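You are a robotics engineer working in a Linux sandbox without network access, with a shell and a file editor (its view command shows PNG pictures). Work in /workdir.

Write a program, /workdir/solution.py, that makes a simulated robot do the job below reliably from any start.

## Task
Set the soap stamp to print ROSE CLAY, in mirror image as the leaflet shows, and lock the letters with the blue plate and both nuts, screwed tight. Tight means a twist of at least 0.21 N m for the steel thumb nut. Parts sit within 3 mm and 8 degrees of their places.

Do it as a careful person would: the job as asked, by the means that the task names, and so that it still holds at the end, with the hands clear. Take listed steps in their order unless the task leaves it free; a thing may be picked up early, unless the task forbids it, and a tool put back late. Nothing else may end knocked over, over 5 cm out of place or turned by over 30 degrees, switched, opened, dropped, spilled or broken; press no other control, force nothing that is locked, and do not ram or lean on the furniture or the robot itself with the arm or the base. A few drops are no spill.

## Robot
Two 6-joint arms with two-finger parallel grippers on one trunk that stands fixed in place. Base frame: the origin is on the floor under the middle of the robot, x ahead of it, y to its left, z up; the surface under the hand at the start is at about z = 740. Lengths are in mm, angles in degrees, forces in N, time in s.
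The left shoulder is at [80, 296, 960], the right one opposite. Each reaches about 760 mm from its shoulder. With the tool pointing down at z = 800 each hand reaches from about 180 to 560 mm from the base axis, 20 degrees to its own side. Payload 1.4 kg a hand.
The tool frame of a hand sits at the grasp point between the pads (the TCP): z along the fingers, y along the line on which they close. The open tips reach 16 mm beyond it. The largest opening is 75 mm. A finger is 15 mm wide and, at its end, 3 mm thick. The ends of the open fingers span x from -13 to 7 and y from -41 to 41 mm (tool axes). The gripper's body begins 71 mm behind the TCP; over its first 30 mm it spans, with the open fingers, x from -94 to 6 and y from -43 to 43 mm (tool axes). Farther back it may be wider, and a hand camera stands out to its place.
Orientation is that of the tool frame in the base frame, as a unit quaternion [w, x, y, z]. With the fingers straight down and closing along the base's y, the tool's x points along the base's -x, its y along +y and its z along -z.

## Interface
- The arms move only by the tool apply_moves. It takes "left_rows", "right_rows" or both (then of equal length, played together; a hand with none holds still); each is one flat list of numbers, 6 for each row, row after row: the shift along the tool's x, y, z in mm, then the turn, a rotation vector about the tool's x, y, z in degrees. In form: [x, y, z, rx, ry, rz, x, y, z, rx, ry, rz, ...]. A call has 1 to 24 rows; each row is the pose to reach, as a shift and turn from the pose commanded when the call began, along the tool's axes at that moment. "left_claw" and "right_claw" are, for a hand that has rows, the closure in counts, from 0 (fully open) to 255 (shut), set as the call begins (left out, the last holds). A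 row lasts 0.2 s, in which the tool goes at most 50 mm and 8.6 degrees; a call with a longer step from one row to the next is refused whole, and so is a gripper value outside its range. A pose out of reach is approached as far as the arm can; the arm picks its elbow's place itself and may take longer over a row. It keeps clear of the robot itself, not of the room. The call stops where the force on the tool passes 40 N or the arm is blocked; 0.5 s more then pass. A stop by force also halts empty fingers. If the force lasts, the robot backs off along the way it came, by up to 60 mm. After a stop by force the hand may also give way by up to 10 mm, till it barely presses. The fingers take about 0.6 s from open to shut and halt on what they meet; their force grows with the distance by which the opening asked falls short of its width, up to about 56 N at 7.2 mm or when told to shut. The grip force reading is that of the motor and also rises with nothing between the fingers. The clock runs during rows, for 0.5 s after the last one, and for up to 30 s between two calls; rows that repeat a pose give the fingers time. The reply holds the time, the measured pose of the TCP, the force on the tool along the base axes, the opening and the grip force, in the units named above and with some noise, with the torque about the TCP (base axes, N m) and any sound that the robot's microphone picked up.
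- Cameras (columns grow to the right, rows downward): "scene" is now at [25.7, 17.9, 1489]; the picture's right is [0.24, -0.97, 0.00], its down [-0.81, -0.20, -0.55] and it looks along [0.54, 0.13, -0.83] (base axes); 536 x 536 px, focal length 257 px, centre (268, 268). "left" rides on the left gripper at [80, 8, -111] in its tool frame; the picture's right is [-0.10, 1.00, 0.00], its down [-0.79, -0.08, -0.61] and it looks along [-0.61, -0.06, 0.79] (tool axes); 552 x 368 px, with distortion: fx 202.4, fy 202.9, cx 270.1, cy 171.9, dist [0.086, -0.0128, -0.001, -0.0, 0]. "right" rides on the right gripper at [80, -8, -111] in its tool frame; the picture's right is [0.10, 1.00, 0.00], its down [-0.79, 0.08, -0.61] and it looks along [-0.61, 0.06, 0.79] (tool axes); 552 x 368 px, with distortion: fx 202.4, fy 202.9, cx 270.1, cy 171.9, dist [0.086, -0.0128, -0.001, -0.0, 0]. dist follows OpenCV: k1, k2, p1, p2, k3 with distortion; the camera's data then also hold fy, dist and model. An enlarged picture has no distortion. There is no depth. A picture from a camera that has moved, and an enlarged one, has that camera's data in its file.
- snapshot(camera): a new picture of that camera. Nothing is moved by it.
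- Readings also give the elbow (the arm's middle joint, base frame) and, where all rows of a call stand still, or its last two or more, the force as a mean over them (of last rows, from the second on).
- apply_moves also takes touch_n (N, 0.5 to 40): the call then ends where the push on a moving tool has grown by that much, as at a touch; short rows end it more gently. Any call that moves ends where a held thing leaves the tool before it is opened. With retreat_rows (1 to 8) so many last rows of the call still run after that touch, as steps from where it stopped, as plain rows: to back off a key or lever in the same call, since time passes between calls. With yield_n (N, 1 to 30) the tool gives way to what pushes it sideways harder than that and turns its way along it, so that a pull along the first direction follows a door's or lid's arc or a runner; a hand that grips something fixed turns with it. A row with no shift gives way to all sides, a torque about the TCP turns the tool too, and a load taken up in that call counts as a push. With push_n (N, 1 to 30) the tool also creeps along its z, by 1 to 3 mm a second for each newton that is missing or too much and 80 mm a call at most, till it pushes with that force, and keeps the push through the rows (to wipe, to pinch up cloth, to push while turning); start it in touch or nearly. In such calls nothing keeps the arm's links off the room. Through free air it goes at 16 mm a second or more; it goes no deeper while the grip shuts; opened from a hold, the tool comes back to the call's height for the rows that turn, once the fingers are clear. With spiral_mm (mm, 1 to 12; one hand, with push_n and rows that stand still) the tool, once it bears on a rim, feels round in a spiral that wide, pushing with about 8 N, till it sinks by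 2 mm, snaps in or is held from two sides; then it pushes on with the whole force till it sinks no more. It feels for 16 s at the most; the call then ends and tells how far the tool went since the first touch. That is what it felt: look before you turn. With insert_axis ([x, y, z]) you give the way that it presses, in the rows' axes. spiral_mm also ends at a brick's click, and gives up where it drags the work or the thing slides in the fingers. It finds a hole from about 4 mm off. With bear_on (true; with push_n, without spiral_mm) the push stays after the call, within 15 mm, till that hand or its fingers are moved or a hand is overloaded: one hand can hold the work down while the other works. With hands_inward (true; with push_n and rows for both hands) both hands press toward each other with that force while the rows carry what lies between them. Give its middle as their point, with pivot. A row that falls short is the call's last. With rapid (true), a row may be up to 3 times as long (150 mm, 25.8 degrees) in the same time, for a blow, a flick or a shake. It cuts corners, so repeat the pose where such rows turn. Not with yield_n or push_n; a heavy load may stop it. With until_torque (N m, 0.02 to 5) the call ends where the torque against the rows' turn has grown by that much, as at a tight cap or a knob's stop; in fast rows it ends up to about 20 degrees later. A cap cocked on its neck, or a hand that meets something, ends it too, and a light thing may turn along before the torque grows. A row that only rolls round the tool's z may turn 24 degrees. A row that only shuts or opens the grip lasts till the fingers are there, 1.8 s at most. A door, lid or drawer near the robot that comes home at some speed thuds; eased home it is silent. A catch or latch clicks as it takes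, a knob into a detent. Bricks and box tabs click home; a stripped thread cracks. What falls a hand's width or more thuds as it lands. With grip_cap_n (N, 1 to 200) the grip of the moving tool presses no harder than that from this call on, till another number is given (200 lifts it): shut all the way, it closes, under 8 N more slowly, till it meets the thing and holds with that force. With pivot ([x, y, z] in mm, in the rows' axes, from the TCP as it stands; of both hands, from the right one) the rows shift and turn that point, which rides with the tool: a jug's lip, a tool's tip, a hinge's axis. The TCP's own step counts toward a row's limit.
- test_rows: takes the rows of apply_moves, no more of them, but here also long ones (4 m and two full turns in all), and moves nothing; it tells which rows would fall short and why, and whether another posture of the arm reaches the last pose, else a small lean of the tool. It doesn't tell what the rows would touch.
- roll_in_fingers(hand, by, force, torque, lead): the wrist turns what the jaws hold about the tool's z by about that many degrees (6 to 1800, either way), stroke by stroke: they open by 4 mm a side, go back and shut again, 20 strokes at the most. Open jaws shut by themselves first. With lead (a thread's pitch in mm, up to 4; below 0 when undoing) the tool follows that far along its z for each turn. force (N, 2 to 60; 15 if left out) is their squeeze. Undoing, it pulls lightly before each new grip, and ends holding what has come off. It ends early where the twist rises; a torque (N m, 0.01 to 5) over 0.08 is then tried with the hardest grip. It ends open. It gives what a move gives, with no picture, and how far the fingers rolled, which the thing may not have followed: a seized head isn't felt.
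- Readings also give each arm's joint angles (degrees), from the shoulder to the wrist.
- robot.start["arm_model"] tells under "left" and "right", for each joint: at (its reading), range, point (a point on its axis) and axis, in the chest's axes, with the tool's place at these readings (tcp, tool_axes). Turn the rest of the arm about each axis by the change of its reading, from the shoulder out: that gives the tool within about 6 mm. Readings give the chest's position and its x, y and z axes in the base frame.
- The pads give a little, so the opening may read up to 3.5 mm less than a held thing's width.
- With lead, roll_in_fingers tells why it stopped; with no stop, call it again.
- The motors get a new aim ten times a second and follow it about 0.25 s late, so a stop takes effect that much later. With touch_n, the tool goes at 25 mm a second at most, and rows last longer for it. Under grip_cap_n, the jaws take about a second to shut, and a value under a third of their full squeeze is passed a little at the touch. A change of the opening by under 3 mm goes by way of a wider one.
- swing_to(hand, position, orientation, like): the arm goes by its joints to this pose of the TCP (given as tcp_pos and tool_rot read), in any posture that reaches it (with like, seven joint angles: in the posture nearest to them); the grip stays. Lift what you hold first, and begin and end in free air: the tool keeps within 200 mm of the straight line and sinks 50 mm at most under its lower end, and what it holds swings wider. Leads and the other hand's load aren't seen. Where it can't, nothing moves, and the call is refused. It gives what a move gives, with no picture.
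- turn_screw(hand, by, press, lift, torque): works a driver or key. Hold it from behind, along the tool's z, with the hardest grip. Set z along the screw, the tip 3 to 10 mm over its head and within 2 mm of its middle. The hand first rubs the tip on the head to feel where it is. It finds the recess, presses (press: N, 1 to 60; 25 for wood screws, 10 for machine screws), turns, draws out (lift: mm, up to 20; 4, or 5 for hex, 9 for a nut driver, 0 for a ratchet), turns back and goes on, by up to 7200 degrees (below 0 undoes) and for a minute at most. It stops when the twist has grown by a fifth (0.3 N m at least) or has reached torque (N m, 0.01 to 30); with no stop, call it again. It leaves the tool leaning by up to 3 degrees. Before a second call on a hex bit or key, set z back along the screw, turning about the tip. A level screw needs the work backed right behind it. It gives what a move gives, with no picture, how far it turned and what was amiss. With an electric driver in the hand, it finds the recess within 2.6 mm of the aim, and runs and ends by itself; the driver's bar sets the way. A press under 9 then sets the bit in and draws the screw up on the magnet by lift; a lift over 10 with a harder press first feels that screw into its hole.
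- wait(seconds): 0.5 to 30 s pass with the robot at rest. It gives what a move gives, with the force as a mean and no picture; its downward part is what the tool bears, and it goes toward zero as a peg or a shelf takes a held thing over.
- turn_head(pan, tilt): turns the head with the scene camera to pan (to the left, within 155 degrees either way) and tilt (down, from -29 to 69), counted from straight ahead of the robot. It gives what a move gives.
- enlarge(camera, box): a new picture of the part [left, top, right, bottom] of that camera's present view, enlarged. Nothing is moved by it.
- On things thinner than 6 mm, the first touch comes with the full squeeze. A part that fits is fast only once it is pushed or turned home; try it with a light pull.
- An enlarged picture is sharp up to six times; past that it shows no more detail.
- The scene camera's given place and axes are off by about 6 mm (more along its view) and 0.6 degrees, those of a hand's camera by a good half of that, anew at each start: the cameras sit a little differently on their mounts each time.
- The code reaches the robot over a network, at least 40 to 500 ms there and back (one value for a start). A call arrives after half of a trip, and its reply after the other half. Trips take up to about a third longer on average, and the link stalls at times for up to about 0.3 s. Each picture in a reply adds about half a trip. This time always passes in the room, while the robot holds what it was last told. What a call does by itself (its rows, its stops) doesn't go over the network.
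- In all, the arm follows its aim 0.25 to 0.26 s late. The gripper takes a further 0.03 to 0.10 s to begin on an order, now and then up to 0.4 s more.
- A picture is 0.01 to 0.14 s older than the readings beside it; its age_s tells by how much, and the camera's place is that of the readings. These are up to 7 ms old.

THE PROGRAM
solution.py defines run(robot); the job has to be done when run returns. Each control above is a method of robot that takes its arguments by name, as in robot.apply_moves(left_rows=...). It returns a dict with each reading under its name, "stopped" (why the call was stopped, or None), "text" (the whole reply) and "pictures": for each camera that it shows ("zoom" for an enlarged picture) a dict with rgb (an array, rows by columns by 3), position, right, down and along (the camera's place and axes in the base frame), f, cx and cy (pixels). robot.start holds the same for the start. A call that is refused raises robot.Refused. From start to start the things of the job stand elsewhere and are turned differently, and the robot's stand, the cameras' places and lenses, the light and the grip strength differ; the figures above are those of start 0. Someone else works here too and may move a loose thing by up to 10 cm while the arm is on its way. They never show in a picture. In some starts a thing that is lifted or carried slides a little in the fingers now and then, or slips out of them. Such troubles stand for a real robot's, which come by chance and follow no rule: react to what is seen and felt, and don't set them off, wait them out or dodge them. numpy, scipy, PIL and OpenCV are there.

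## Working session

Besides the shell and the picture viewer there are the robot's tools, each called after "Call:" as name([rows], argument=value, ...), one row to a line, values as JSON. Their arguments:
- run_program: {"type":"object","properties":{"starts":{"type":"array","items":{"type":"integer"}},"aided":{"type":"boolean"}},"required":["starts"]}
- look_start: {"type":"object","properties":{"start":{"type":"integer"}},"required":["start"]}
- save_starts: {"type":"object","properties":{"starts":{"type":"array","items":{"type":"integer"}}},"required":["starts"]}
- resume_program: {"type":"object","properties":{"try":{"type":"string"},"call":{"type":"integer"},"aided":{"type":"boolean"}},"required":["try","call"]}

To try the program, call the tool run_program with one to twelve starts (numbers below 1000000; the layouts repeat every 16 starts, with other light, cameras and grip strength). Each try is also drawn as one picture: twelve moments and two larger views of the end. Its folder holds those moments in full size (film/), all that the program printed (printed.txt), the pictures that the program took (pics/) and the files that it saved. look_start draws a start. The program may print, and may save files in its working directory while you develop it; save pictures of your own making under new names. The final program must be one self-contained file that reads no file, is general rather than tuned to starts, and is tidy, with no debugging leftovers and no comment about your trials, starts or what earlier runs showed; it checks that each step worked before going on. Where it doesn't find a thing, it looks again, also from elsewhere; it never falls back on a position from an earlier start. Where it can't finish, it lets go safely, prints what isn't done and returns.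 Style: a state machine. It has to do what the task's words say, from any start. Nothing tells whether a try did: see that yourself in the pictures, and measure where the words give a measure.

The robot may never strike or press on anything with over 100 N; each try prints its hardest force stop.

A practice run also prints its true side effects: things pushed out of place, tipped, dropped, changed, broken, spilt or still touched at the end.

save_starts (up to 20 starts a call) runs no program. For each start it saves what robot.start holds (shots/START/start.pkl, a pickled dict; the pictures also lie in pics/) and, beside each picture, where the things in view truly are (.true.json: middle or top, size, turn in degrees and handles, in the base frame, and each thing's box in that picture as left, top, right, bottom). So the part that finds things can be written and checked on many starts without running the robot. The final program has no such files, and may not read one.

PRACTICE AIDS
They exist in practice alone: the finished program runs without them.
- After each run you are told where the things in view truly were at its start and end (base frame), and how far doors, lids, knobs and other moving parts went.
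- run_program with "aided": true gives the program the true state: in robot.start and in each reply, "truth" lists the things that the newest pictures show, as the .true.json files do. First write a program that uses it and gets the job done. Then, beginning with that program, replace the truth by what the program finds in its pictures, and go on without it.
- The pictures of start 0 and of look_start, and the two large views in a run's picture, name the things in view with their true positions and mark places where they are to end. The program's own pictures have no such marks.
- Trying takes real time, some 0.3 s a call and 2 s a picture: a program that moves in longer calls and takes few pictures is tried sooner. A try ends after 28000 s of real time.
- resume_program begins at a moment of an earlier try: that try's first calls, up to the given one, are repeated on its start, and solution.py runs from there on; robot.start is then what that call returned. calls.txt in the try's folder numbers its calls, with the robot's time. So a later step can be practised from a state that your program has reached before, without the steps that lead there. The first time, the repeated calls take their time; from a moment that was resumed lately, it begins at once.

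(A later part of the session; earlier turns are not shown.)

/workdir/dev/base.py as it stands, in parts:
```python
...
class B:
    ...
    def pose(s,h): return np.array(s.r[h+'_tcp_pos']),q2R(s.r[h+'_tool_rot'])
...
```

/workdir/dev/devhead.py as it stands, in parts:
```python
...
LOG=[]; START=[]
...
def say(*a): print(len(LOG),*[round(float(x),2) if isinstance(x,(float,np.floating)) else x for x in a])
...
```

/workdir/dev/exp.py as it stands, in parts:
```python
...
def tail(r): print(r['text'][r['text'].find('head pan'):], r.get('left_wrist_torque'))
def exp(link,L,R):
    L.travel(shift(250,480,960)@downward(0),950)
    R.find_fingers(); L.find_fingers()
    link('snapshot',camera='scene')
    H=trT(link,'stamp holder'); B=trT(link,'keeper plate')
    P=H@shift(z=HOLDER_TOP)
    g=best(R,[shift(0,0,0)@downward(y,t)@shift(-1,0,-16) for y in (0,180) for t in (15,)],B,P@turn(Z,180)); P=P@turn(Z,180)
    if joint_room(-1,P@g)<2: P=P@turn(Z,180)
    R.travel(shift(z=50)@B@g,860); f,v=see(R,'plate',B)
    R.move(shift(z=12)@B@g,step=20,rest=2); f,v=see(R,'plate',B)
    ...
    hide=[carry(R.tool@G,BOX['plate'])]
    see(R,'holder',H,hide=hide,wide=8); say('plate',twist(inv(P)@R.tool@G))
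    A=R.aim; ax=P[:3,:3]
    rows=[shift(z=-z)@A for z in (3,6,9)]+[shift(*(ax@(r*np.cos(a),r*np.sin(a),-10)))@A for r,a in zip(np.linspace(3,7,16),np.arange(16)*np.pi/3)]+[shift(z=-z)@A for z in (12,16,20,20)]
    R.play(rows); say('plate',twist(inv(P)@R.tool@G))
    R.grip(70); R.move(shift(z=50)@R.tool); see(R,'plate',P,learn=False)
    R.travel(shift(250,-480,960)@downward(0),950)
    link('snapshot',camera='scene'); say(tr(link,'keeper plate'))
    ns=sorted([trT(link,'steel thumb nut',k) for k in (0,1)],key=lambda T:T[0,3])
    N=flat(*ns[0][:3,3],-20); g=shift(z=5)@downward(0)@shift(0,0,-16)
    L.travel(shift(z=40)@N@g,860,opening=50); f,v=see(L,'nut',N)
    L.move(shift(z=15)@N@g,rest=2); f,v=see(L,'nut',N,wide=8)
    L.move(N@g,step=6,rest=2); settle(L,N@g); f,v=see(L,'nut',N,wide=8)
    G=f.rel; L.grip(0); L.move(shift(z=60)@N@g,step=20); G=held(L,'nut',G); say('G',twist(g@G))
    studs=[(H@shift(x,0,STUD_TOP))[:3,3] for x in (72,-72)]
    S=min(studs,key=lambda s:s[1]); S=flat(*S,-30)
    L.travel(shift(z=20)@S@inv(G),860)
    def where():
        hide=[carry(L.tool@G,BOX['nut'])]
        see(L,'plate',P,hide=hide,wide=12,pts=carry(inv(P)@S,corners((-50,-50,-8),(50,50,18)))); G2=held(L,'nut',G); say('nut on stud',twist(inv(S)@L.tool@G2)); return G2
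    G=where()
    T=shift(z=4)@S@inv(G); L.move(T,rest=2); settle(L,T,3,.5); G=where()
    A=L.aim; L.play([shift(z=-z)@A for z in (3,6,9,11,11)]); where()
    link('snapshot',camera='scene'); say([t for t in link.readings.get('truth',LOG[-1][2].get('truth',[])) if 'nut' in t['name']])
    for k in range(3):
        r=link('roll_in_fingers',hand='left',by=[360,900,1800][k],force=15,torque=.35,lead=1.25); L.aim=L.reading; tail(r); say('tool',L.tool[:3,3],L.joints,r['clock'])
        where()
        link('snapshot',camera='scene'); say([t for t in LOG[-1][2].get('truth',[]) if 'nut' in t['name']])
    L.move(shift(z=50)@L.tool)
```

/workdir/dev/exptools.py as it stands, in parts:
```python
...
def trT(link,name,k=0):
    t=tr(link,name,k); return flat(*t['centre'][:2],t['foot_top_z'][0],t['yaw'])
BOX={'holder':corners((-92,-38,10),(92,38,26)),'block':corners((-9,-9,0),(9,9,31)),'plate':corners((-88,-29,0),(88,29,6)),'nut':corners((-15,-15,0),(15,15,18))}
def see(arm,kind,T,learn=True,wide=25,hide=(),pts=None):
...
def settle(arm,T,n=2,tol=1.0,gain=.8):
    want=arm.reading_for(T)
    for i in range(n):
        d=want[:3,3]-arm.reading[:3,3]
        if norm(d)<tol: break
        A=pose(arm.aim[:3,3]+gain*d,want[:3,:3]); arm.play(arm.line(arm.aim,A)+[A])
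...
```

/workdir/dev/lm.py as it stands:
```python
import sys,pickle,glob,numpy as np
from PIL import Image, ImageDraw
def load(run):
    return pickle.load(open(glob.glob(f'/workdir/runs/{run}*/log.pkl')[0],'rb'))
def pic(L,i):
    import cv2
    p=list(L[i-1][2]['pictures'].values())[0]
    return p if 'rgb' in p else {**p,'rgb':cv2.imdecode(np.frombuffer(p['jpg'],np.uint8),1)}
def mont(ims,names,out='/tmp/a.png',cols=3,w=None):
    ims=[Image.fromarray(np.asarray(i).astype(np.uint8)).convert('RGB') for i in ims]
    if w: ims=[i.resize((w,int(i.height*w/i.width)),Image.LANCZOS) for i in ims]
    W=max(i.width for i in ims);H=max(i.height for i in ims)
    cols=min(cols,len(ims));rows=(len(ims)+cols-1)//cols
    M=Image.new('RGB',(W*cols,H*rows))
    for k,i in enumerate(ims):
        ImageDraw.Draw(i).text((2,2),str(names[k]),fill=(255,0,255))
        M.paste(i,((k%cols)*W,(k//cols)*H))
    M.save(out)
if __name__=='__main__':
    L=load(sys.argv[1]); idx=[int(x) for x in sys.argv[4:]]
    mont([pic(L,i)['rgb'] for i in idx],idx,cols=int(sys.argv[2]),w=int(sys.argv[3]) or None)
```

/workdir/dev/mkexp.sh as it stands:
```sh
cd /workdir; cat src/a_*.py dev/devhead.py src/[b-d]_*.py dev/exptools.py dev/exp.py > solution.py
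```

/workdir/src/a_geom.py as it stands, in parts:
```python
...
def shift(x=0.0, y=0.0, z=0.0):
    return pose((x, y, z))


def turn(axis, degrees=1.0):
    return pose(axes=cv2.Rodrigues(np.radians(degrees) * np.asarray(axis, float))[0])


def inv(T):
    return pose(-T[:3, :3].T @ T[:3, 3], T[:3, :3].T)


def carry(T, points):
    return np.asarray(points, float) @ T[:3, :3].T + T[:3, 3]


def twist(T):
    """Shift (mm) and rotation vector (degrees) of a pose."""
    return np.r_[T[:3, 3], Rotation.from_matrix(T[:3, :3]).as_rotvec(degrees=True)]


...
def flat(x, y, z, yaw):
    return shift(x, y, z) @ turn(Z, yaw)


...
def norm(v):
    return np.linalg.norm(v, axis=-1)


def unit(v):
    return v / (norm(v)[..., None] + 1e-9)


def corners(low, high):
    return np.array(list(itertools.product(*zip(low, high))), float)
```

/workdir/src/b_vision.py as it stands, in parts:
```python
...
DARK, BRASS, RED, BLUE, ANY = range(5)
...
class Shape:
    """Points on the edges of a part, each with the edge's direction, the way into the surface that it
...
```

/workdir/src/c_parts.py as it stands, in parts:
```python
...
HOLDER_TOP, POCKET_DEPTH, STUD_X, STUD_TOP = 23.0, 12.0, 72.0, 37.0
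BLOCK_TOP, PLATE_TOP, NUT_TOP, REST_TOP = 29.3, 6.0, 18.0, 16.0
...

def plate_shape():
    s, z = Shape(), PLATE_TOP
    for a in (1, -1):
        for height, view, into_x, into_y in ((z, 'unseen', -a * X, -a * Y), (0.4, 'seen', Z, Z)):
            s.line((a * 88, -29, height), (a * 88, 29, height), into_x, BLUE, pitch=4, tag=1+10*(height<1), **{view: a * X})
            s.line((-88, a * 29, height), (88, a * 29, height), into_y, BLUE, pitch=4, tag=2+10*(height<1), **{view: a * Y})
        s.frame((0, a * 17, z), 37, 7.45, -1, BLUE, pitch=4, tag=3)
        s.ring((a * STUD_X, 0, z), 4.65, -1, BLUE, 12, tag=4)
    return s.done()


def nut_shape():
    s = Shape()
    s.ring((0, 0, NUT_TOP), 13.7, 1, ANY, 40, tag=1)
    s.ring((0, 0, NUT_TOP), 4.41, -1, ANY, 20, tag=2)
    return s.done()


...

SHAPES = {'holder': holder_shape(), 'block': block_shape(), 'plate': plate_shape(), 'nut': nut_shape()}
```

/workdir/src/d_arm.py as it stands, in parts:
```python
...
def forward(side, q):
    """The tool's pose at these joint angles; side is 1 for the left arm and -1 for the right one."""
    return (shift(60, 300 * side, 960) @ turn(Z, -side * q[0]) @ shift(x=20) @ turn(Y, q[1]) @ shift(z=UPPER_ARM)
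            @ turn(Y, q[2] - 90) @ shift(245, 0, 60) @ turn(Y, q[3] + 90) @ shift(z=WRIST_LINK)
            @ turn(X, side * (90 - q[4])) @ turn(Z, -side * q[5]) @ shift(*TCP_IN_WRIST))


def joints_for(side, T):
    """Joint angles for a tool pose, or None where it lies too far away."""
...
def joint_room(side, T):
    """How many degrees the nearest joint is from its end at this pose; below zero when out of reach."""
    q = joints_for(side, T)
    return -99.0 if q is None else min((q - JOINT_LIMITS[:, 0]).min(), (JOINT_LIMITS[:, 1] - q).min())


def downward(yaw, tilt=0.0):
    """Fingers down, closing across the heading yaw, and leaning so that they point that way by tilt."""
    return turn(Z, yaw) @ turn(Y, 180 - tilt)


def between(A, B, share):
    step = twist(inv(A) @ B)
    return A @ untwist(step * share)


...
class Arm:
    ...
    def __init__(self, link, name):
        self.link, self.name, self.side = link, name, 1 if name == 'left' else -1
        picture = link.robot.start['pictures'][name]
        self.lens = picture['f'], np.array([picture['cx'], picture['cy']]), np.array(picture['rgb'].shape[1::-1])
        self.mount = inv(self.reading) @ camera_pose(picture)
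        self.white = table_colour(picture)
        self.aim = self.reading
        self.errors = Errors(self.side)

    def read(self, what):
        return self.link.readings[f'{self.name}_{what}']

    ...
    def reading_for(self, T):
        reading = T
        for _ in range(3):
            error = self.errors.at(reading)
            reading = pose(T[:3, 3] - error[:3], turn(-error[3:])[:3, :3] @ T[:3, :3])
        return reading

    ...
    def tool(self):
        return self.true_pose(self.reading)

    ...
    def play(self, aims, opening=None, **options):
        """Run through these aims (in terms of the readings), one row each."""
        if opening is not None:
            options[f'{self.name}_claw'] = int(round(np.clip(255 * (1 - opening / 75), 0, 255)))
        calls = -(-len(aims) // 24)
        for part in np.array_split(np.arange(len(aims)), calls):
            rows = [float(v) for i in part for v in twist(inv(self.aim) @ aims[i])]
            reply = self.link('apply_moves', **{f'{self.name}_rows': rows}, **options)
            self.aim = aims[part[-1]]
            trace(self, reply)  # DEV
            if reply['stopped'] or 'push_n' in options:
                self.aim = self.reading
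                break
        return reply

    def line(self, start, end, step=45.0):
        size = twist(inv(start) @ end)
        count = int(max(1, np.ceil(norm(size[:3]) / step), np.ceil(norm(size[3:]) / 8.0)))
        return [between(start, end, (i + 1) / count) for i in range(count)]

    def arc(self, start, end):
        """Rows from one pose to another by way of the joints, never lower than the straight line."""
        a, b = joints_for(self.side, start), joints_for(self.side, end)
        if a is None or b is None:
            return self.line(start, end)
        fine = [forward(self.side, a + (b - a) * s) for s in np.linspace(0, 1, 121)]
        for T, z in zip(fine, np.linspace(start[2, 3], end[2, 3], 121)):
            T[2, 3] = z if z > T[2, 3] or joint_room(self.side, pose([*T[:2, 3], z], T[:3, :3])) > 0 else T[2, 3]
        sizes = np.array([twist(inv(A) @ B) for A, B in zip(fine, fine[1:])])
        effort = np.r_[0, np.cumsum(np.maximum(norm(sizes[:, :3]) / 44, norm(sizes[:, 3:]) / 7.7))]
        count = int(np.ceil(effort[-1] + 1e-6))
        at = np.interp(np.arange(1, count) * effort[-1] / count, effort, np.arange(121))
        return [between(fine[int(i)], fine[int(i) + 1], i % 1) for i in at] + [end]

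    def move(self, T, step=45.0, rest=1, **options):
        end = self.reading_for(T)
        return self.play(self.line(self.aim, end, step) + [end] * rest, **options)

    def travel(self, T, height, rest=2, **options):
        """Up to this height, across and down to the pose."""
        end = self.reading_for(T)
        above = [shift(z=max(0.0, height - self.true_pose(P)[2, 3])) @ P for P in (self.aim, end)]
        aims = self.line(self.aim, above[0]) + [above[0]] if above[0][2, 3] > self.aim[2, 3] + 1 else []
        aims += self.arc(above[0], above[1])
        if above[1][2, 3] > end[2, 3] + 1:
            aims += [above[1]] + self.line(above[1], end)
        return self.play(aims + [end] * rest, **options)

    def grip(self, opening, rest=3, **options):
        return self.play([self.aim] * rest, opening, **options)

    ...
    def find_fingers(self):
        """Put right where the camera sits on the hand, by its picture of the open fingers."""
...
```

```bash
cd /workdir && grep -v '^$' runs/012_start7/printed.txt | grep -v '   error' | cut -c1-330
```

```text
1   1.3s l n3 {} [250.4 480.  959.7] err [ 0.4  0.  -0.3] [0.3 0.  0.1] F [-0.8 -1.7 -1.2] op 75.0  
2 fingers right [ 1.39  0.29 -3.45 -0.02  0.    0.01] 0.91
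3 fingers left [-3.76 -0.72  4.31  0.01 -0.   -0.01] 1.0
4 room (np.float64(31.457794631688273), -1)
5   6.7s r n19 {} [ 481.  -129.5  823.4] err [-1.   0.5  1.7] [ 0.1  0.  -0. ] F [0.1 0.  1.1] op 75.0  
6 see plate 0.95 191 [ 3.44 -2.43 -0.85 -1.34 -1.01 -1.01]
6    innovation [ 0.09  2.39  0.88  1.38 -0.96  1.01]
7   8.6s r n4 {} [ 480.6 -129.3  785.2] err [-1.3  0.8  1.5] [ 0.2 -0.2 -0. ] F [-2.9 -1.3  1.2] op 75.0  
8 see plate 0.92 207 [-0.23  0.03  0.17 -0.3  -0.2  -0.02]
8    innovation [-0.07 -0.37 -0.18  0.29 -0.22  0.02]
9   10.6s r n4 {} [ 481.9 -128.4  774.4] err [-0.   1.6  2.6] [ 0.3 -0.3  0.2] F [0.3 0.3 1.6] op 75.0  
10   11.7s r n2 {} [ 481.4 -129.5  771.6] err [-0.6  1.8  1.9] [ 0.3 -0.3  0. ] F [-1.5  0.5  1. ] op 75.0  
11 see plate 0.92 208 [ 0.25  0.01  0.02  0.06 -0.06 -0.07]
11    innovation [-0.06  0.22 -0.03  0.04  0.07  0.07]
12   13.9s r n3 {'right_claw': 255} [ 481.4 -130.1  770.1] err [-0.6  1.1  0.5] [ 0.2 -0.   0.2] F [-0.4  0.   0.9] op 57.3  
13   15.7s r n5 {} [ 478.2 -130.7  825.3] err [-3.8 -0.7 -6.3] [-0.2  0.9  0.3] F [ 5.7  1.6 -2.5] op 57.3  
14 held plate 0.86 186 [-0.66 -0.81  1.28  0.18  0.22  0.01]
14 G [ 0.28 -0.53  1.45 -0.1  -0.09 -0.06]
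15   19.6s r n14 {} [287.5 146.6 821.5] err [-1.9 -0.5 -0.8] [-0.4  0.5  0.1] F [-0.6 -1.3 -0.5] op 57.3  
16 held plate 0.91 190 [ 0.19  0.27  0.25 -0.09 -0.04 -0.14]
16 G [ 0.47 -0.26  1.7  -0.2  -0.13 -0.2 ]
17 see holder 0.0 0 [-1.15 -2.42 -1.75 -0.    0.   -0.  ]
17    innovation [-2.38  1.23  1.75  0.    0.    0.  ]
18   21.6s r n3 {} [287.2 146.2 796. ] err [-1.9 -1.  -1. ] [-0.4  0.6  0. ] F [-0.4  0.5  0.3] op 57.3  
19   22.7s r n2 {} [288.3 146.8 796. ] err [-2.4 -1.2 -1.8] [-0.4  0.6  0. ] F [-0.6 -1.9 -0.3] op 57.3  
20   23.8s r n2 {} [289.1 147.1 796.1] err [-2.2 -1.3 -2.4] [-0.4  0.7 -0.2] F [-1.6 -3.  -1.7] op 57.3  
21 see holder 0.63 42 [-5.06  2.04  5.79  1.02  0.6   0.28]
21    innovation [ 1.31  4.48 -5.74  0.57 -1.04 -0.28]
21 plate [ 0.14  1.14 14.57 -0.6   0.05 -0.29]
22   29.4s r n23 {} [290.3 147.5 778.5] err [-2.3 -0.8  4.5] [-0.2  0.9  0.2] F [0.5 2.6 2.5] op 57.3  
22 plate [-0.38  0.97  1.52 -0.8   0.29  0.07]
23   31.4s r n3 {'right_claw': 17} [289.8 148.  779. ] err [-2.8 -0.3  5. ] [-0.2  1.   0.2] F [-1.4 -2.4  0.1] op 70.4  
24   32.8s r n3 {} [288.6 146.2 824.4] err [-1.2 -1.9 -4.5] [-0.2 -0.1  0.2] F [-1.3 -3.2 -1.7] op 70.4  
25 see plate 0.93 201 [-2.08 -0.61 -0.83 -0.79  1.75  0.4 ]
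26   34.5s r n20 {} [289.3 148.  940.9] err [ 43.7 625.1 -18.2] [ 12.3 -13.6  87.6] F [-0.3  0.3  2. ] op 70.4  {'right hand out of reach, approached as far as the arm can': 'row 3 (row 3: joint 4 at its end (1 is at the shoulder); short by 19.0 mm and 0.0 degrees)'}
27 {'name': 'keeper plate', 'centre': [289.0, 150.0, 767.0], 'size': [176.0, 58.0, 6.0], 'yaw': -92.0, 'tilt': 1, 'foot_top_z': [763.0, 771.0]}
28   37.1s l n15 {'left_claw': 85} [456.9 296.4 889.1] err [-24.1 116.4  88.1] [-0.  -0.1  5.1] F [-5.  -0.2 -0.7] op 50.0  {'left hand out of reach, approached as far as the arm can': 'row 8 (row 8: the arm would meet the other arm; short by 39.0 mm and 2.0 degrees)'}
29 see nut 0.96 60 [ 5.07 -5.1   1.21 -2.32 -0.17 -3.  ]
29    innovation [-10.93  -0.95   3.1    2.23  -0.64   3.  ]
30   38.6s l n3 {} [454.5 299.9 889.6] err [-25.6 120.1 113.5] [ 1.3 -0.5  4.9] F [-1.   0.1  2.1] op 50.0  {'left hand out of reach, approached as far as the arm can': 'row 1 (row 1: the arm would meet the other arm; short by 24.0 mm and 1.0 degrees)'}
31 see nut 0.96 60 [ 0.59  0.55 -0.66 -1.18  0.11 -3.  ]
31    innovation [-8.22 -4.76  2.57  1.07 -0.51  3.  ]
32   39.8s l n5 {} [453.9 298.1 890.9] err [-26.3 118.4 129.7] [ 1.6 -0.7  4.6] F [-2.4 -0.1  0.6] op 50.0  {'left hand out of reach, approached as far as the arm can': 'row 1 (row 1: the arm would meet the other arm; short by 6.0 mm and 0.0 degrees)'}
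33   40.7s l n5 {} [454.  298.1 890.9] err [-47.2 213.1 233.5] [ 1.6 -0.7  4.6] F [-1.3 -0.7 -0.2] op 50.0  {'left hand out of reach, approached as far as the arm can': 'row 1 (row 1: the arm would meet the other arm; short by 35.0 mm and 0.0 degrees)'}
34   41.6s l n5 {} [454.  298.1 890.9] err [-68.1 307.8 337.3] [ 1.6 -0.7  4.6] F [-2.7 -0.6  0.2] op 50.0  {'left hand out of reach, approached as far as the arm can': 'row 1 (row 1: the arm would meet the other arm; short by 37.0 mm and 0.0 degrees)'}
35 see nut 0.96 60 [ 0.23 -0.56 -0.11 -0.75  0.06 -3.  ]
35    innovation [-6.99 -2.79  1.33  0.68 -0.31  3.  ]
36   43.6s l n3 {'left_claw': 255} [454.3 298.1 889.2] err [-67.8 308.  335.3] [ 1.5 -0.6  4.8] F [ 1.2 -0.2  0.2] op 0.0  
37   45.7s l n18 {} [430.5 362.  986.7] err [-49.3 182.6 165.5] [ 1.9 -0.4  4.7] F [-0.4  0.2 -0.5] op 0.0  {'left hand out of reach, approached as far as the arm can': 'row 7 (row 7: joint 4 at its end (1 is at the shoulder); short by 15.0 mm and 0.0 degrees)'}
38 held nut 0.31 60 [-4.63 -1.92 -3.53  0.12 -0.06  0.  ]
38 G [  52.94 -113.37 -129.95   -2.42   -0.16   -7.59]
39   47.0s l n10 {} [429.5 361.8 988.1] err [152.7 166.1  34.8] [-0.4  0.   7.1] F [-3.4 -1.  -3. ] op 0.0  {'left hand out of reach, approached as far as the arm can': 'row 1 (row 1: joint 4 at its end (1 is at the shoulder); short by 37.0 mm and 0.0 degrees)'}
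40 see plate 0.82 180 [ 5.17 -1.06  1.91 -2.43 -0.72  1.49]
40    innovation [-2.96 -1.03  6.46  0.64 -2.46 -1.49]
41 held nut 0.26 60 [-1.96 -5.21 -2.55  0.62  0.43  0.  ]
41 nut on stud [ 59.35 221.85  52.88   0.68   0.43   5.77]
42   49.0s l n3 {} [434.8 367.5 976.8] err [152.5 166.   38.8] [-0.4 -0.7  6.8] F [1.9 0.  1.5] op 0.0  
43   50.7s l n6 {} [355.6 252.5 945.5] err [195.7 182.9  38.8] [ 1.  -2.5  7.5] F [7.3 3.5 2.6] op 0.0  {'left hand out of reach, approached as far as the arm can': 'row 5 (row 5: the arm would meet the other arm; short by 24.0 mm and 0.0 degrees)'}
44   51.6s l n3 {} [355.6 252.5 945.4] err [254.6 223.1  44.8] [ 1.  -2.5  7.5] F [5.3 3.9 1.2] op 0.0  {'left hand out of reach, approached as far as the arm can': 'row 1 (row 1: the arm would meet the other arm; short by 36.0 mm and 0.0 degrees)'}
45   52.4s l n3 {} [355.6 252.6 945.3] err [313.5 263.3  50.8] [ 1.  -2.5  7.5] F [6.  3.5 0.7] op 0.0  {'left hand out of reach, approached as far as the arm can': 'row 1 (row 1: the arm would meet the other arm; short by 36.0 mm and 0.0 degrees)'}
46 see plate 0.73 150 [ 5.1  -4.35  1.27 -0.39 -0.73 -0.18]
46    innovation [ 2.85  2.9   0.58  0.72 -0.42  0.18]
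47 held nut 0.04 60 [-0.85  2.75 -0.54  0.    0.    0.  ]
47 nut on stud [ 55.48 103.96   8.66   2.97  -1.66   7.55]
48   54.2s l n5 {} [358.4 254.9 945.4] err [313.8 263.1  61.7] [ 1.1 -2.6  7.4] F [6.3 3.7 1.2] op 0.0  {'left hand out of reach, approached as far as the arm can': 'row 2 (row 2: the arm would meet the other arm; short by 5.0 mm and 0.0 degrees)'}
49 see plate 0.74 149 [ 0.57 -0.21 -0.4  -0.03 -0.08 -0.13]
49    innovation [-0.12  0.47  0.59  0.08 -0.03  0.13]
50 held nut 0.04 60 [-1.22  2.56 -1.18  0.06  0.12  0.  ]
50 nut on stud [ 54.25 106.97   7.5    3.2   -1.59   7.48]
51 [{'name': 'steel thumb nut', 'centre': [481.0, 180.0, 749.0], 'size': [29.0, 29.0, 18.0], 'yaw': -28.0, 'tilt': 0, 'foot_top_z': [740.0, 758.0]}, {'name': 'steel thumb nut', 'centre': [538.0, 142.0, 749.0], 'size': [29.0, 29.0, 18.0], 'yaw': 102.0, 'tilt': 0, 'foot_top_z': [740.0, 758.0]}]
head pan, tilt: [-0.1, 61.5]
fingers rolled: 0.0
strokes: 0
stopped: the jaws are shut, and hold nothing [-0.22, 0.11, 0.05]
52 tool [357.89 255.21 945.49] [10.4 14.9 95.9 67.7 91.  -2.5] 57.3
53 see plate 0.78 147 [ 0.19 -0.94  0.14 -0.15 -0.09 -0.06]
53    innovation [ 0.35 -0.05  0.2   0.09 -0.15  0.06]
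54 held nut 0.05 60 [-0.32 -4.02 -0.6   0.01  0.01 -0.  ]
54 nut on stud [55.45 99.44  8.14  2.8  -1.61  7.49]
55 [{'name': 'steel thumb nut', 'centre': [481.0, 180.0, 749.0], 'size': [29.0, 29.0, 18.0], 'yaw': -28.0, 'tilt': 0, 'foot_top_z': [740.0, 758.0]}, {'name': 'steel thumb nut', 'centre': [538.0, 142.0, 749.0], 'size': [29.0, 29.0, 18.0], 'yaw': 102.0, 'tilt': 0, 'foot_top_z': [740.0, 758.0]}]
head pan, tilt: [-0.1, 61.5]
fingers rolled: 0.0
strokes: 0
stopped: the jaws are shut, and hold nothing [-0.19, 0.07, 0.04]
56 tool [358.05 255.22 945.52] [10.4 14.9 95.9 67.7 91.  -2.5] 60.4
57 see plate 0.75 147 [ 0.17 -0.63  0.03 -0.07 -0.08 -0.05]
57    innovation [ 0.31 -0.04  0.2   0.08 -0.07  0.05]
58 held nut 0.04 60 [-1.88 -2.4  -1.44  0.15  0.06  0.  ]
58 nut on stud [ 53.82 101.     7.34   2.96  -1.57   7.51]
59 [{'name': 'steel thumb nut', 'centre': [481.0, 180.0, 749.0], 'size': [29.0, 29.0, 18.0], 'yaw': -28.0, 'tilt': 0, 'foot_top_z': [740.0, 758.0]}, {'name': 'steel thumb nut', 'centre': [538.0, 142.0, 749.0], 'size': [29.0, 29.0, 18.0], 'yaw': 102.0, 'tilt': 0, 'foot_top_z': [740.0, 758.0]}]
head pan, tilt: [-0.1, 61.5]
fingers rolled: 0.0
strokes: 0
stopped: the jaws are shut, and hold nothing [-0.22, 0.11, 0.07]
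60 tool [358.13 255.32 945.54] [10.4 14.9 95.9 67.7 91.  -2.5] 63.7
61 see plate 0.78 150 [ 0.19 -0.2   0.07 -0.11 -0.03  0.09]
61    innovation [ 0.02 -0.    0.1   0.02 -0.11 -0.09]
62 held nut 0.05 60 [-0.88  0.71 -0.36  0.05 -0.14 -0.  ]
62 nut on stud [ 54.56 104.44   8.6    2.87  -1.79   7.61]
63 [{'name': 'steel thumb nut', 'centre': [481.0, 180.0, 749.0], 'size': [29.0, 29.0, 18.0], 'yaw': -28.0, 'tilt': 0, 'foot_top_z': [740.0, 758.0]}, {'name': 'steel thumb nut', 'centre': [538.0, 142.0, 749.0], 'size': [29.0, 29.0, 18.0], 'yaw': 102.0, 'tilt': 0, 'foot_top_z': [740.0, 758.0]}]
64   66.0s l n3 {} [350.1 249.3 994.5] err [-8.1 -6.2 -0.8] [-1.4  2.1 -0.4] F [-5.6  2.  -3.7] op 0.0  
```

```bash
cd /workdir && python3 - <<'E'
s=open('src/d_arm.py').read()
a=s.index("    def arc(self"); b=s.index("    def move(self")
s=s[:a]+'''    def raised(self, T, height):
        """The pose at no less than this height, drawn in toward the shoulder as far as the joints need."""
        T = shift(z=max(0.0, height - T[2, 3])) @ T
        inward = unit(((60, 300 * self.side, 0) - T[:3, 3]) * (1, 1, 0))
        drawn = [shift(*(inward * d)) @ T for d in range(0, 200, 3)]
        return next((P for P in drawn if joint_room(self.side, P) > 0.5), T)

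    def arc(self, start, end, height):
        """Rows from one pose to another by way of the joints, no lower than this height."""
        a, b = joints_for(self.side, start), joints_for(self.side, end)
        if a is None or b is None:
            return self.line(start, end)
        fine = [self.raised(forward(self.side, a + (b - a) * s), height) for s in np.linspace(0, 1, 61)]
        sizes = np.array([twist(inv(A) @ B) for A, B in zip(fine, fine[1:])])
        effort = np.r_[0, np.cumsum(np.maximum(norm(sizes[:, :3]) / 44, norm(sizes[:, 3:]) / 7.7) + 1e-6)]
        count = int(np.ceil(effort[-1]))
        at = np.interp(np.arange(1, count) * effort[-1] / count, effort, np.arange(61))
        return [between(fine[int(i)], fine[int(i) + 1], i % 1) for i in at] + [end]

'''+s[b:]
a=s.index("        above = [shift(z=max(0.0"); b=s.index("        if above[1][2, 3] > end")
s=s[:a]+'''        above = [self.raised(P, height) for P in (self.aim, end)]
        aims = self.line(self.aim, above[0]) + [above[0]] if above[0][2, 3] > self.aim[2, 3] + 1 else []
        aims += self.arc(above[0], above[1], height)
'''+s[b:]
s=s.replace("if reply['stopped'] or 'push_n' in options:","if reply['stopped'] or 'push_n' in options or 'out of reach' in reply['text']:")
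s=s.replace("""        picture = link.robot.start['pictures'][name]
""","""        picture = link('snapshot', camera=name)['pictures'][name]
""")
open('src/d_arm.py','w').write(s)
s=open('dev/exp.py').read()
a=s.index("    L.travel(shift(250,480"); b=s.index("    ns=sorted")
s=s[:a]+"""    R.travel(shift(250,-480,960)@downward(0),850); L.find_fingers()
    link('snapshot',camera='scene')
    H=trT(link,'stamp holder'); P=H@shift(z=HOLDER_TOP)
"""+s[b:]
s=s.replace("say([t for t in link.readings.get('truth',LOG[-1][2].get('truth',[])) if 'nut' in t['name']])","nuts()").replace("link('snapshot',camera='scene'); say([t for t in LOG[-1][2].get('truth',[]) if 'nut' in t['name']])","nuts()").replace("link('snapshot',camera='scene'); nuts()","nuts()")
s=s.replace("def exp(","def nuts(): say([(t['centre'],t['yaw'],t['tilt']) for t in LOG[-1][2].get('truth',[]) if 'nut' in t['name'] or 'keeper' in t['name']])\ndef exp(")
open('dev/exp.py','w').write(s)
E
sh dev/mkexp.sh; sed -n 20,26p runs/012_start7/calls.txt | cut -c1-150
```

```text
20 23.8 s apply_moves
21 24.0 s enlarge
22 29.4 s apply_moves
23 31.4 s apply_moves
24 32.8 s apply_moves
25 33.0 s enlarge
26 34.5 s apply_moves
```

Call:
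resume_program(try="012_start7", call=24, aided=true)

```text
start 7: the program ran to its end; ended at 279 s after 38 calls; force stops 0; side effects: none; picture: runs/013_start7/film.png
truly, at the start (base frame, mm): stamp holder middle [289.0, 150.0, 759.0], turned 88.0 degrees; letter r block middle [628.0, 168.0, 755.0], turned -140.0 degrees; letter o block middle [380.0, -25.0, 755.0], turned 119.0 degrees; letter s block middle [648.0, -16.0, 755.0], turned -3.0 degrees; letter e block middle [491.0, 10.0, 755.0], turned 107.0 degrees; letter c block middle [545.0, 438.0, 755.0], turned -2.0 degrees; letter l block middle [561.0, -31.0, 755.0], turned -136.0 degrees; letter a block middle [435.0, 203.0, 755.0], turned 149.0 degrees; letter y block middle [578.0, 32.0, 755.0], turned -9.0 degrees; keeper plate middle [481.0, -127.0, 759.0], turned -72.0 degrees; steel thumb nut middle [481.0, 180.0, 749.0], turned -28.0 degrees; steel thumb nut middle [538.0, 142.0, 749.0], turned 102.0 degrees; plate rest middle [481.0, -127.0, 748.0], turned -72.0 degrees; letter k block middle [468.0, 345.0, 755.0], turned -90.0 degrees; letter t block middle [598.0, 345.0, 755.0], turned -90.0 degrees
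truly, at the end (base frame, mm): stamp holder middle [289.0, 150.0, 759.0], turned 89.0 degrees; letter r block middle [628.0, 168.0, 755.0], turned -140.0 degrees; letter o block middle [380.0, -25.0, 755.0], turned 119.0 degrees; letter s block middle [648.0, -16.0, 755.0], turned -3.0 degrees; letter e block middle [491.0, 10.0, 755.0], turned 107.0 degrees; letter c block middle [545.0, 438.0, 755.0], turned -2.0 degrees; letter l block middle [561.0, -31.0, 755.0], turned -136.0 degrees; letter a block middle [435.0, 203.0, 755.0], turned 149.0 degrees; letter y block middle [578.0, 32.0, 755.0], turned -9.0 degrees; keeper plate middle [289.0, 149.0, 766.0], turned -91.0 degrees; steel thumb nut middle [288.0, 78.0, 785.0], turned -156.0 degrees; steel thumb nut middle [538.0, 142.0, 749.0], turned 102.0 degrees; plate rest middle [481.0, -127.0, 748.0], turned -72.0 degrees; letter t block middle [598.0, 345.0, 755.0], turned -90.0 degrees
```

```bash
cd /workdir && grep -v '^$' runs/013*/printed.txt | grep -v '   error' | cut -c1-330
```

```text
3   38.5s r n22 {} [ 251.4 -479.1  959.2] err [ 1.4  0.9 -0.8] [ 0.2 -0.3 -0.2] F [ 2.2 -2.3  1.2] op 70.4  
4 fingers left [-3.58 -0.87  4.14  0.01 -0.   -0.01] 1.0
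6   42.8s l n15 {'left_claw': 85} [478.4 176.2 804.1] err [-2.6 -3.8  3.1] [-0.5  0.1 -0.3] F [0.4 0.2 1.3] op 50.0  
7 see nut 0.98 60 [ 0.07 -3.46 -2.12 -2.91  0.12  3.  ]
7    innovation [-0.27  0.28  1.98  2.69 -1.11 -3.  ]
8   44.5s l n3 {} [478.1 175.9 779.6] err [-2.9 -4.1  3.6] [-0.1 -0.2 -0.2] F [-1.1 -0.1  0.9] op 50.0  
9 see nut 0.98 60 [-0.03  1.6   0.24 -1.54  0.12 -3.  ]
9    innovation [-0.63 -2.66 -0.43  1.41 -0.64  3.  ]
10   46.6s l n5 {} [479.1 176.1 765.6] err [-1.9 -3.9  4.6] [-0.2 -0.1 -0.1] F [-1.8  0.   1.1] op 50.0  
11   47.7s l n2 {} [479.6 180.  761. ] err [-3.  -3.2  3.7] [-0.1  0.2 -0.1] F [-0.9 -0.8  0.7] op 50.0  
12   48.8s l n2 {} [481.7 180.4 759.6] err [-2.  -2.8  2.3] [-0.1  0.2 -0.2] F [-2.6 -0.1  0.1] op 50.0  
13 see nut 0.96 60 [ 0.27 -0.16  0.48 -0.19  0.15 -3.  ]
13    innovation [-0.3   0.22 -0.47  0.13 -0.21  3.  ]
14   50.6s l n3 {'left_claw': 255} [482.  180.3 759.3] err [-1.5 -2.9  2.3] [-0.4 -0.  -0.3] F [ 4.  -1.3  0.3] op 28.2  
15   52.3s l n5 {} [477.7 180.1 817.7] err [-3.3  0.1 -3.3] [-0.2  0.5 -0.4] F [-0.6  0.  -0.9] op 28.2  
16 held nut 0.95 51 [-0.23  0.44  0.21  0.01  0.15 -0.  ]
16 G [-0.4  -0.21  2.1   0.01  0.17 -2.8 ]
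17   55.7s l n12 {} [285.5  78.2 816.9] err [-1.4  0.1  1.1] [-0.5  0.1 -0.1] F [ 0.5 -0.1  0.8] op 28.2  
18 see plate 0.68 92 [-2.9   0.94 -3.36 -2.84 -0.57  1.98]
18    innovation [ 1.54  3.41  4.03 -0.47  2.85 -1.98]
19 held nut 0.96 51 [-0.03  0.01  0.03  0.02 -0.   -0.  ]
19 nut on stud [-2.7   1.37 22.17 -0.58  0.31 -2.12]
20   57.7s l n3 {} [285.2  78.5 801.7] err [-1.7  0.4  1.8] [-0.3  0.3 -0.2] F [-0.2  0.6  0.3] op 28.2  
21   58.8s l n2 {} [286.2  75.8 800.8] err [-2.  -2.   2.5] [-0.8  0.2 -0.1] F [-0.4  1.  -1. ] op 28.2  
22   59.9s l n2 {} [283.7  80.4 799.3] err [-5.1  0.8  1.8] [ 0.   0.9 -0.2] F [-0.3  0.5 -0.8] op 28.2  
23   61.0s l n2 {} [286.9  77.9 798.6] err [-4.4  0.2  0.6] [-0.3  0.6 -0.1] F [-1.3  0.9 -3.8] op 28.1  
24 see plate 0.79 82 [ 0.49 -2.44 -4.   -3.25  0.34  0.32]
24    innovation [-0.63 -0.69  3.63  0.45  3.23 -0.32]
25 held nut 0.96 49 [-0.16 -0.06 -0.2  -0.23  0.22  0.  ]
25 nut on stud [-0.71 -1.14  3.04 -0.7   0.98 -0.42]
26   63.3s l n5 {} [286.   76.5 798.5] err [-4.6 -0.7 11. ] [-0.2  0.7 -0.2] F [-2.4  1.3  5.8] op 28.1  
27 see plate 0.84 86 [-0.7  -1.6  -3.63 -2.76  0.09  0.  ]
27    innovation [ 0.3   0.63  3.56  0.19  2.75 -0.  ]
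28 held nut 0.95 49 [ 0.05 -0.   -0.   -0.03 -0.15  0.  ]
28 nut on stud [-0.69 -1.97  3.   -0.89  1.2  -0.61]
28 [([289.0, 150.0, 766.0], -91.0, 0), ([288.0, 78.0, 786.0], -34.0, 0), ([538.0, 142.0, 749.0], 102.0, 0)]
head pan, tilt: [-0.1, 61.5]
fingers rolled: 122.0
strokes: 4 [0.02, -0.01, 0.0]
29 tool [283.04  75.77 788.72] [  51.3   22.2  126.3   30.5   87.  -104.3] 126.2
30 see plate 0.78 137 [-4.04  8.1  -6.58  5.71  1.17  0.65]
30    innovation [ 4.25  3.22  5.41  0.97 -5.75 -0.65]
31 held nut 0.38 60 [ 2.72 -1.13  1.37  0.48 -1.08  0.  ]
31 nut on stud [  -0.78    1.17   -2.6     2.39   -0.9  -131.32]
31 [([290.0, 150.0, 766.0], -91.0, 0), ([288.0, 78.0, 785.0], -155.0, 0), ([538.0, 142.0, 749.0], 102.0, 0)]
head pan, tilt: [-0.1, 61.5]
fingers rolled: 3.0
strokes: 3 [0.0, 0.02, -0.04]
32 tool [285.75  78.52 791.93] [  51.5   20.5  129.3   29.1   87.9 -117.6] 202.5
33 see plate 0.8 120 [-1.    0.82 -2.57  3.51  0.61 -0.22]
33    innovation [-0.79  0.69  1.77  0.48 -3.53  0.22]
34 held nut 0.98 60 [-2.24 -0.25  8.43 -0.05 -1.89 -0.  ]
34 nut on stud [   1.35    2.57    4.65    3.02    1.05 -144.8 ]
34 [([290.0, 149.0, 766.0], -91.0, 0), ([288.0, 78.0, 785.0], -156.0, 0), ([538.0, 142.0, 749.0], 102.0, 0)]
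head pan, tilt: [-0.1, 61.5]
fingers rolled: 3.0
strokes: 3 [0.04, 0.03, 0.05]
35 tool [282.88  78.41 790.92] [  52.8   20.8  129.5   29.    89.5 -117.3] 277.0
36 see plate 0.8 123 [ 0.01  0.73 -0.72  2.16  0.42  0.25]
36    innovation [-0.66 -0.18  0.06  0.35 -2.17 -0.25]
37 held nut 0.49 60 [-1.71 -0.35  5.63  0.18  1.44 -0.  ]
37 nut on stud [  -0.94    1.04    0.64    8.93    4.13 -145.57]
37 [([289.0, 149.0, 766.0], -91.0, 0), ([288.0, 78.0, 785.0], -156.0, 0), ([538.0, 142.0, 749.0], 102.0, 0)]
38   278.9s l n3 {} [282.2  79.4 837.8] err [-0.6  1.1 -3. ] [ 0.2  0.3 -0.2] F [ 0.1 -0.7 -1.3] op 75.0  
```

```bash
cd /workdir && python3 - <<'E'
import sys; sys.path.insert(0,'dev')
from h import *
L=load('013')
for i in (26,29,32):
    print(L[i-1][0],{k:v for k,v in L[i-1][1].items() if 'rows' not in k}); print('\n'.join(l for l in L[i-1][2]['text'].split('\n') if 'right' not in l[:6] and 'chest' not in l and 'truth' not in l)[:900]); print()
idx=[13,19,25,27,30,33]
mont([255*(pic(L,i)['rgb']/255.)**.7 for i in idx],idx,cols=3,w=552)
E
```

```text
apply_moves {}
clock: 63.3
left_tcp_pos: [286.5, 74.8, 796.2]
left_tool_rot: [-0.016, 0.217, 0.976, -0.027]
left_ft_force: [-2.4, 1.3, 5.8]
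left_wrist_torque: [-0.05, -0.29, -0.03]
left_opening: 28.1
left_grip_force: 57.8
left_joint angles: [40.8, 31.6, 0.0, 108.5, 40.0, 86.5, 15.8]
left_elbow: [179.8, 195.8, 1184.9]
left joints allow a turn about the tool's z of: [140.0, -100.0]
head pan, tilt: [-0.1, 61.5]

roll_in_fingers {'hand': 'left', 'by': 360, 'force': 15, 'torque': 0.35, 'lead': 1.25}
clock: 126.2
left_tcp_pos: [282.8, 76.0, 785.1]
left_tool_rot: [0.02, 0.977, 0.212, -0.02]
left_ft_force: [0.2, 0.4, -0.7]
left_mean force: [-0.51, 0.53, 0.11]
left_wrist_torque: [0.02, -0.01, 0.0]
left_opening: 74.8
left_grip_force: 0.1
left_joint angles: [51.3, 22.2, 0.0, 126.3, 30.5, 87.0, -104.3]
left_elbow: [135.0, 207.1, 1204.0]
head pan, tilt: [-0.1, 61.5]
fingers rolled: 122.0
strokes: 4

roll_in_fingers {'hand': 'left', 'by': 900, 'force': 15, 'torque': 0.35, 'lead': 1.25}
clock: 202.5
left_tcp_pos: [280.3, 75.9, 784.7]
left_tool_rot: [0.018, 0.995, 0.094, -0.01]
left_ft_force: [0.5, 1.0, -0.2]
left_mean force: [-0.45, 1.65, 0.34]
left_wrist_torque: [0.0, 0.02, -0.04]
left_opening: 75.0
left_grip_force: 0.2
left_joint angles: [51.5, 20.5, 0.0, 129.3, 29.1, 87.9, -117.6]
left_elbow: [130.0, 211.9, 1207.0]
head pan, tilt: [-0.1, 61.5]
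fingers rolled: 3.0
strokes: 3
```

View /tmp/a.png

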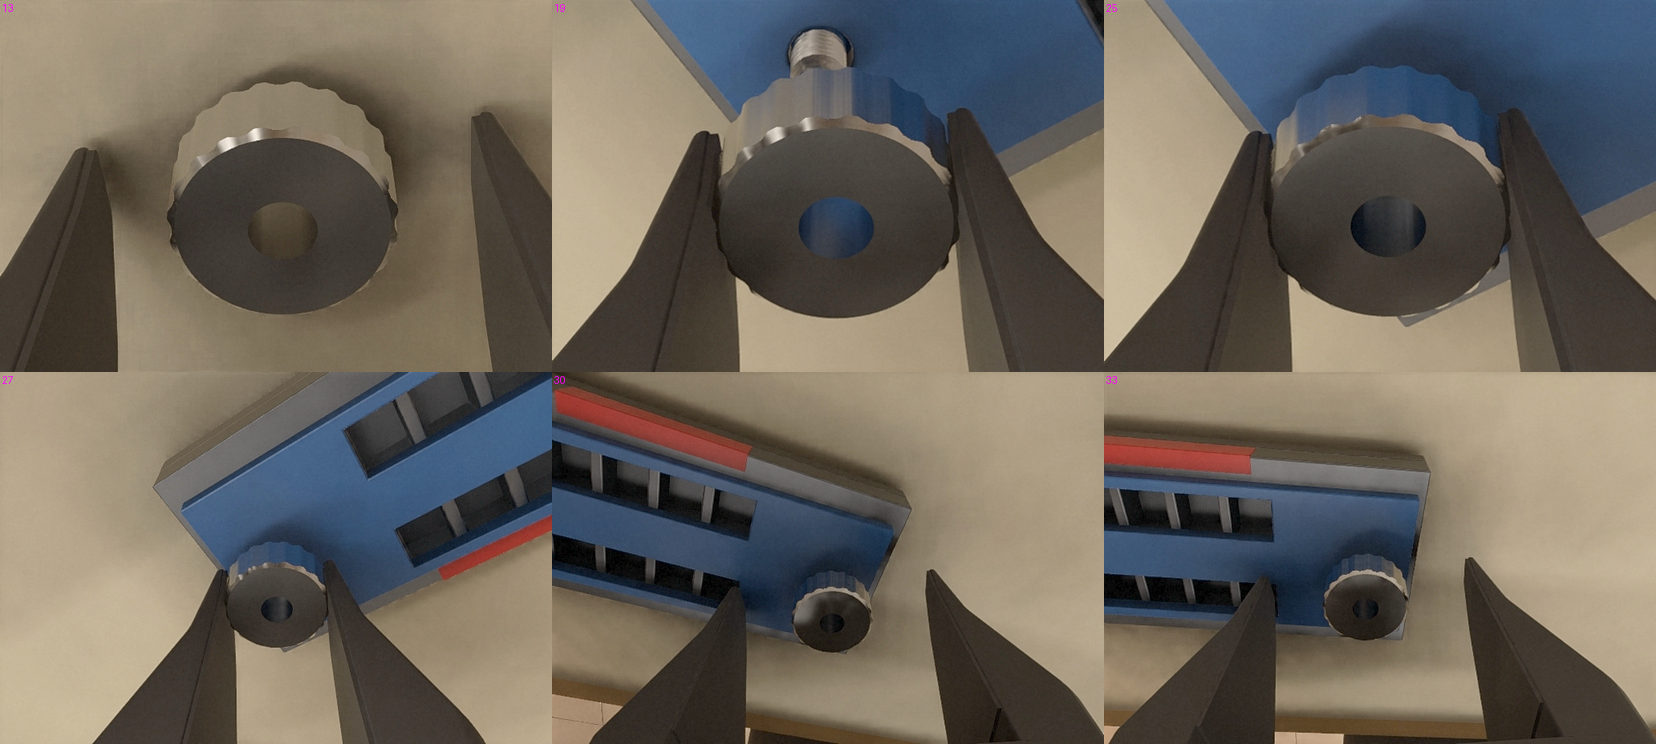

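```bash
cd /workdir && python3 - <<'E'
s=open('src/c_parts.py').read()
s=s.replace('''def plate_shape():
    s, z = Shape(), PLATE_TOP
''','''def plate_shape(s=None, base=0.0):
    s, z = s or Shape(), base + PLATE_TOP
''').replace("(0.4, 'seen', Z, Z)","(base + 0.4, 'seen', Z, Z)")
s=s.replace('''def nut_shape():''','''def covered_shape():
    """The holder with the plate on it."""
    s, z = Shape(), HOLDER_TOP
    for a in (1, -1):
        s.line((a * 92, -38, z), (a * 92, 38, z), -a * X, ANY, seen=(a * .87, 0, .5), pitch=4, tag=21)
        s.line((a * 92, -38, z), (a * 33, -38, z), Y, ANY, seen=(0, -.6, .8), pitch=4, tag=22)
    s.line((-92, 38, z), (92, 38, z), -Y, ANY, seen=(0, .6, .8), pitch=4, tag=23)
    s.line((-30, -38, z + 2), (30, -38, z + 2), Y, RED, unseen=-Y, tag=32)
    return plate_shape(s, z)


def nut_shape():''').replace("'nut': nut_shape()}","'nut': nut_shape(),\n          'covered': covered_shape()}")
open('src/c_parts.py','w').write(s)
s=open('dev/exp.py').read()
a=s.index("    S=min(studs")
s=s[:a]+"""    S=min(studs,key=lambda s:s[1]); G=pose(G[:3,3],inv(g)[:3,:3])
    yaws=[y for y in range(-180,180,5) if joint_room(1,flat(*S,y)@inv(G))>8]; say(yaws)
    y0=max(yaws,key=lambda y:joints_for(1,flat(*S,y)@inv(G))[5]); S=flat(*S,y0)
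    L.travel(shift(z=20)@S@inv(G),860)
    def where():
        hide=[carry(L.tool@G,BOX['nut'])]
        see(L,'covered',H,hide=hide,wide=12,pts=carry(inv(H)@S,corners((-60,-60,-8),(60,60,18)))); say('nut on stud',twist(inv(S)@L.tool@G)); nuts()
    where()
    def rows(off,a0,a1,z0,z1,step=20):
        n=int(np.ceil(abs(a1-a0)/step))
        return [L.reading_for(S@shift(*off,z0+(z1-z0)*(i+1)/n)@turn(Z,a0+(a1-a0)*(i+1)/n)@inv(G)) for i in range(n)]
    def show(r): say('   nut',twist(inv(S)@L.tool@G),'torque',r['left_wrist_torque'],'grip',r['left_grip_force'],r['text'][r['text'].find('head pan')+26:][:150])
    for off in ((3.5,0),(0,-2.5),(1.5,0),(0,0)):
        say('=====',off)
        T=S@shift(*off,4)@inv(G); L.move(T,rest=2); settle(L,T,3,.5,.6); where()
        A=L.aim; show(L.play([shift(z=-z)@A for z in (3,6,9,9)])); where()
        show(L.play(rows(off,0,-160,-5,-5)+rows(off,-159,-160,-5,-5),rapid=True)); where()
        if off==(0,0): break
        show(L.play(rows(off,-159,-160,8,8)*3,rapid=True))
        show(L.play(rows(off,-160,10,4,4)+rows(off,10,0,12,12)*2,rapid=True))
    a=-160; z=0
    for k in range(16):
        z=(inv(S)@L.tool@G)[2,3] if k==0 else z
        show(L.play([L.aim]*2+rows((0,0),a,0,z,z)+rows((0,0),1,0,z,z),opening=45,rapid=True))
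        r=L.play([L.aim]*4+rows((0,0),0,-200,z,z-1)+rows((0,0),-199,-200,z-1,z-1),opening=0,rapid=True,grip_cap_n=15,until_torque=.3); show(r); a=-200
        z-=.7
        if k%3==0 or r['stopped']: where()
        if r['stopped']:
            a=twist(inv(S)@L.tool@G)[5]; a=a-360 if a>20 else a
            if k>3: break
    L.grip(45); L.move(shift(z=50)@L.tool)
"""
open('dev/exp.py','w').write(s)
s=open('dev/exptools.py').read()
s=s.replace("BOX={","BOX={'covered':corners((-92,-38,10),(92,38,29)),")
open('dev/exptools.py','w').write(s)
E
sh dev/mkexp.sh
```

```text
(no output)
```

Call:
resume_program(try="012_start7", call=24, aided=true)

```text
start 7: the program ran to its end; ended at 205 s after 89 calls; force stops 0; side effects: none; picture: runs/014_start7/film.png
truly, at the start (base frame, mm): stamp holder middle [289.0, 150.0, 759.0], turned 88.0 degrees; letter r block middle [628.0, 168.0, 755.0], turned -140.0 degrees; letter o block middle [380.0, -25.0, 755.0], turned 119.0 degrees; letter s block middle [648.0, -16.0, 755.0], turned -3.0 degrees; letter e block middle [491.0, 10.0, 755.0], turned 107.0 degrees; letter c block middle [545.0, 438.0, 755.0], turned -2.0 degrees; letter l block middle [561.0, -31.0, 755.0], turned -136.0 degrees; letter a block middle [435.0, 203.0, 755.0], turned 149.0 degrees; letter y block middle [578.0, 32.0, 755.0], turned -9.0 degrees; keeper plate middle [481.0, -127.0, 759.0], turned -72.0 degrees; steel thumb nut middle [481.0, 180.0, 749.0], turned -28.0 degrees; steel thumb nut middle [538.0, 142.0, 749.0], turned 102.0 degrees; plate rest middle [481.0, -127.0, 748.0], turned -72.0 degrees; letter k block middle [468.0, 345.0, 755.0], turned -90.0 degrees; letter t block middle [598.0, 345.0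, 755.0], turned -90.0 degrees
truly, at the end (base frame, mm): stamp holder middle [289.0, 149.0, 759.0], turned 88.0 degrees; letter r block middle [628.0, 168.0, 755.0], turned -140.0 degrees; letter o block middle [380.0, -25.0, 755.0], turned 119.0 degrees; letter s block middle [648.0, -16.0, 755.0], turned -3.0 degrees; letter e block middle [491.0, 10.0, 755.0], turned 107.0 degrees; letter c block middle [545.0, 438.0, 755.0], turned -2.0 degrees; letter l block middle [561.0, -31.0, 755.0], turned -136.0 degrees; letter a block middle [435.0, 203.0, 755.0], turned 149.0 degrees; letter y block middle [578.0, 32.0, 755.0], turned -9.0 degrees; keeper plate middle [289.0, 150.0, 766.0], turned -92.0 degrees; steel thumb nut middle [287.0, 77.0, 778.0], turned 46.0 degrees; steel thumb nut middle [538.0, 142.0, 749.0], turned 102.0 degrees; plate rest middle [481.0, -127.0, 748.0], turned -72.0 degrees; letter t block middle [598.0, 345.0, 755.0], turned -90.0 degrees
```

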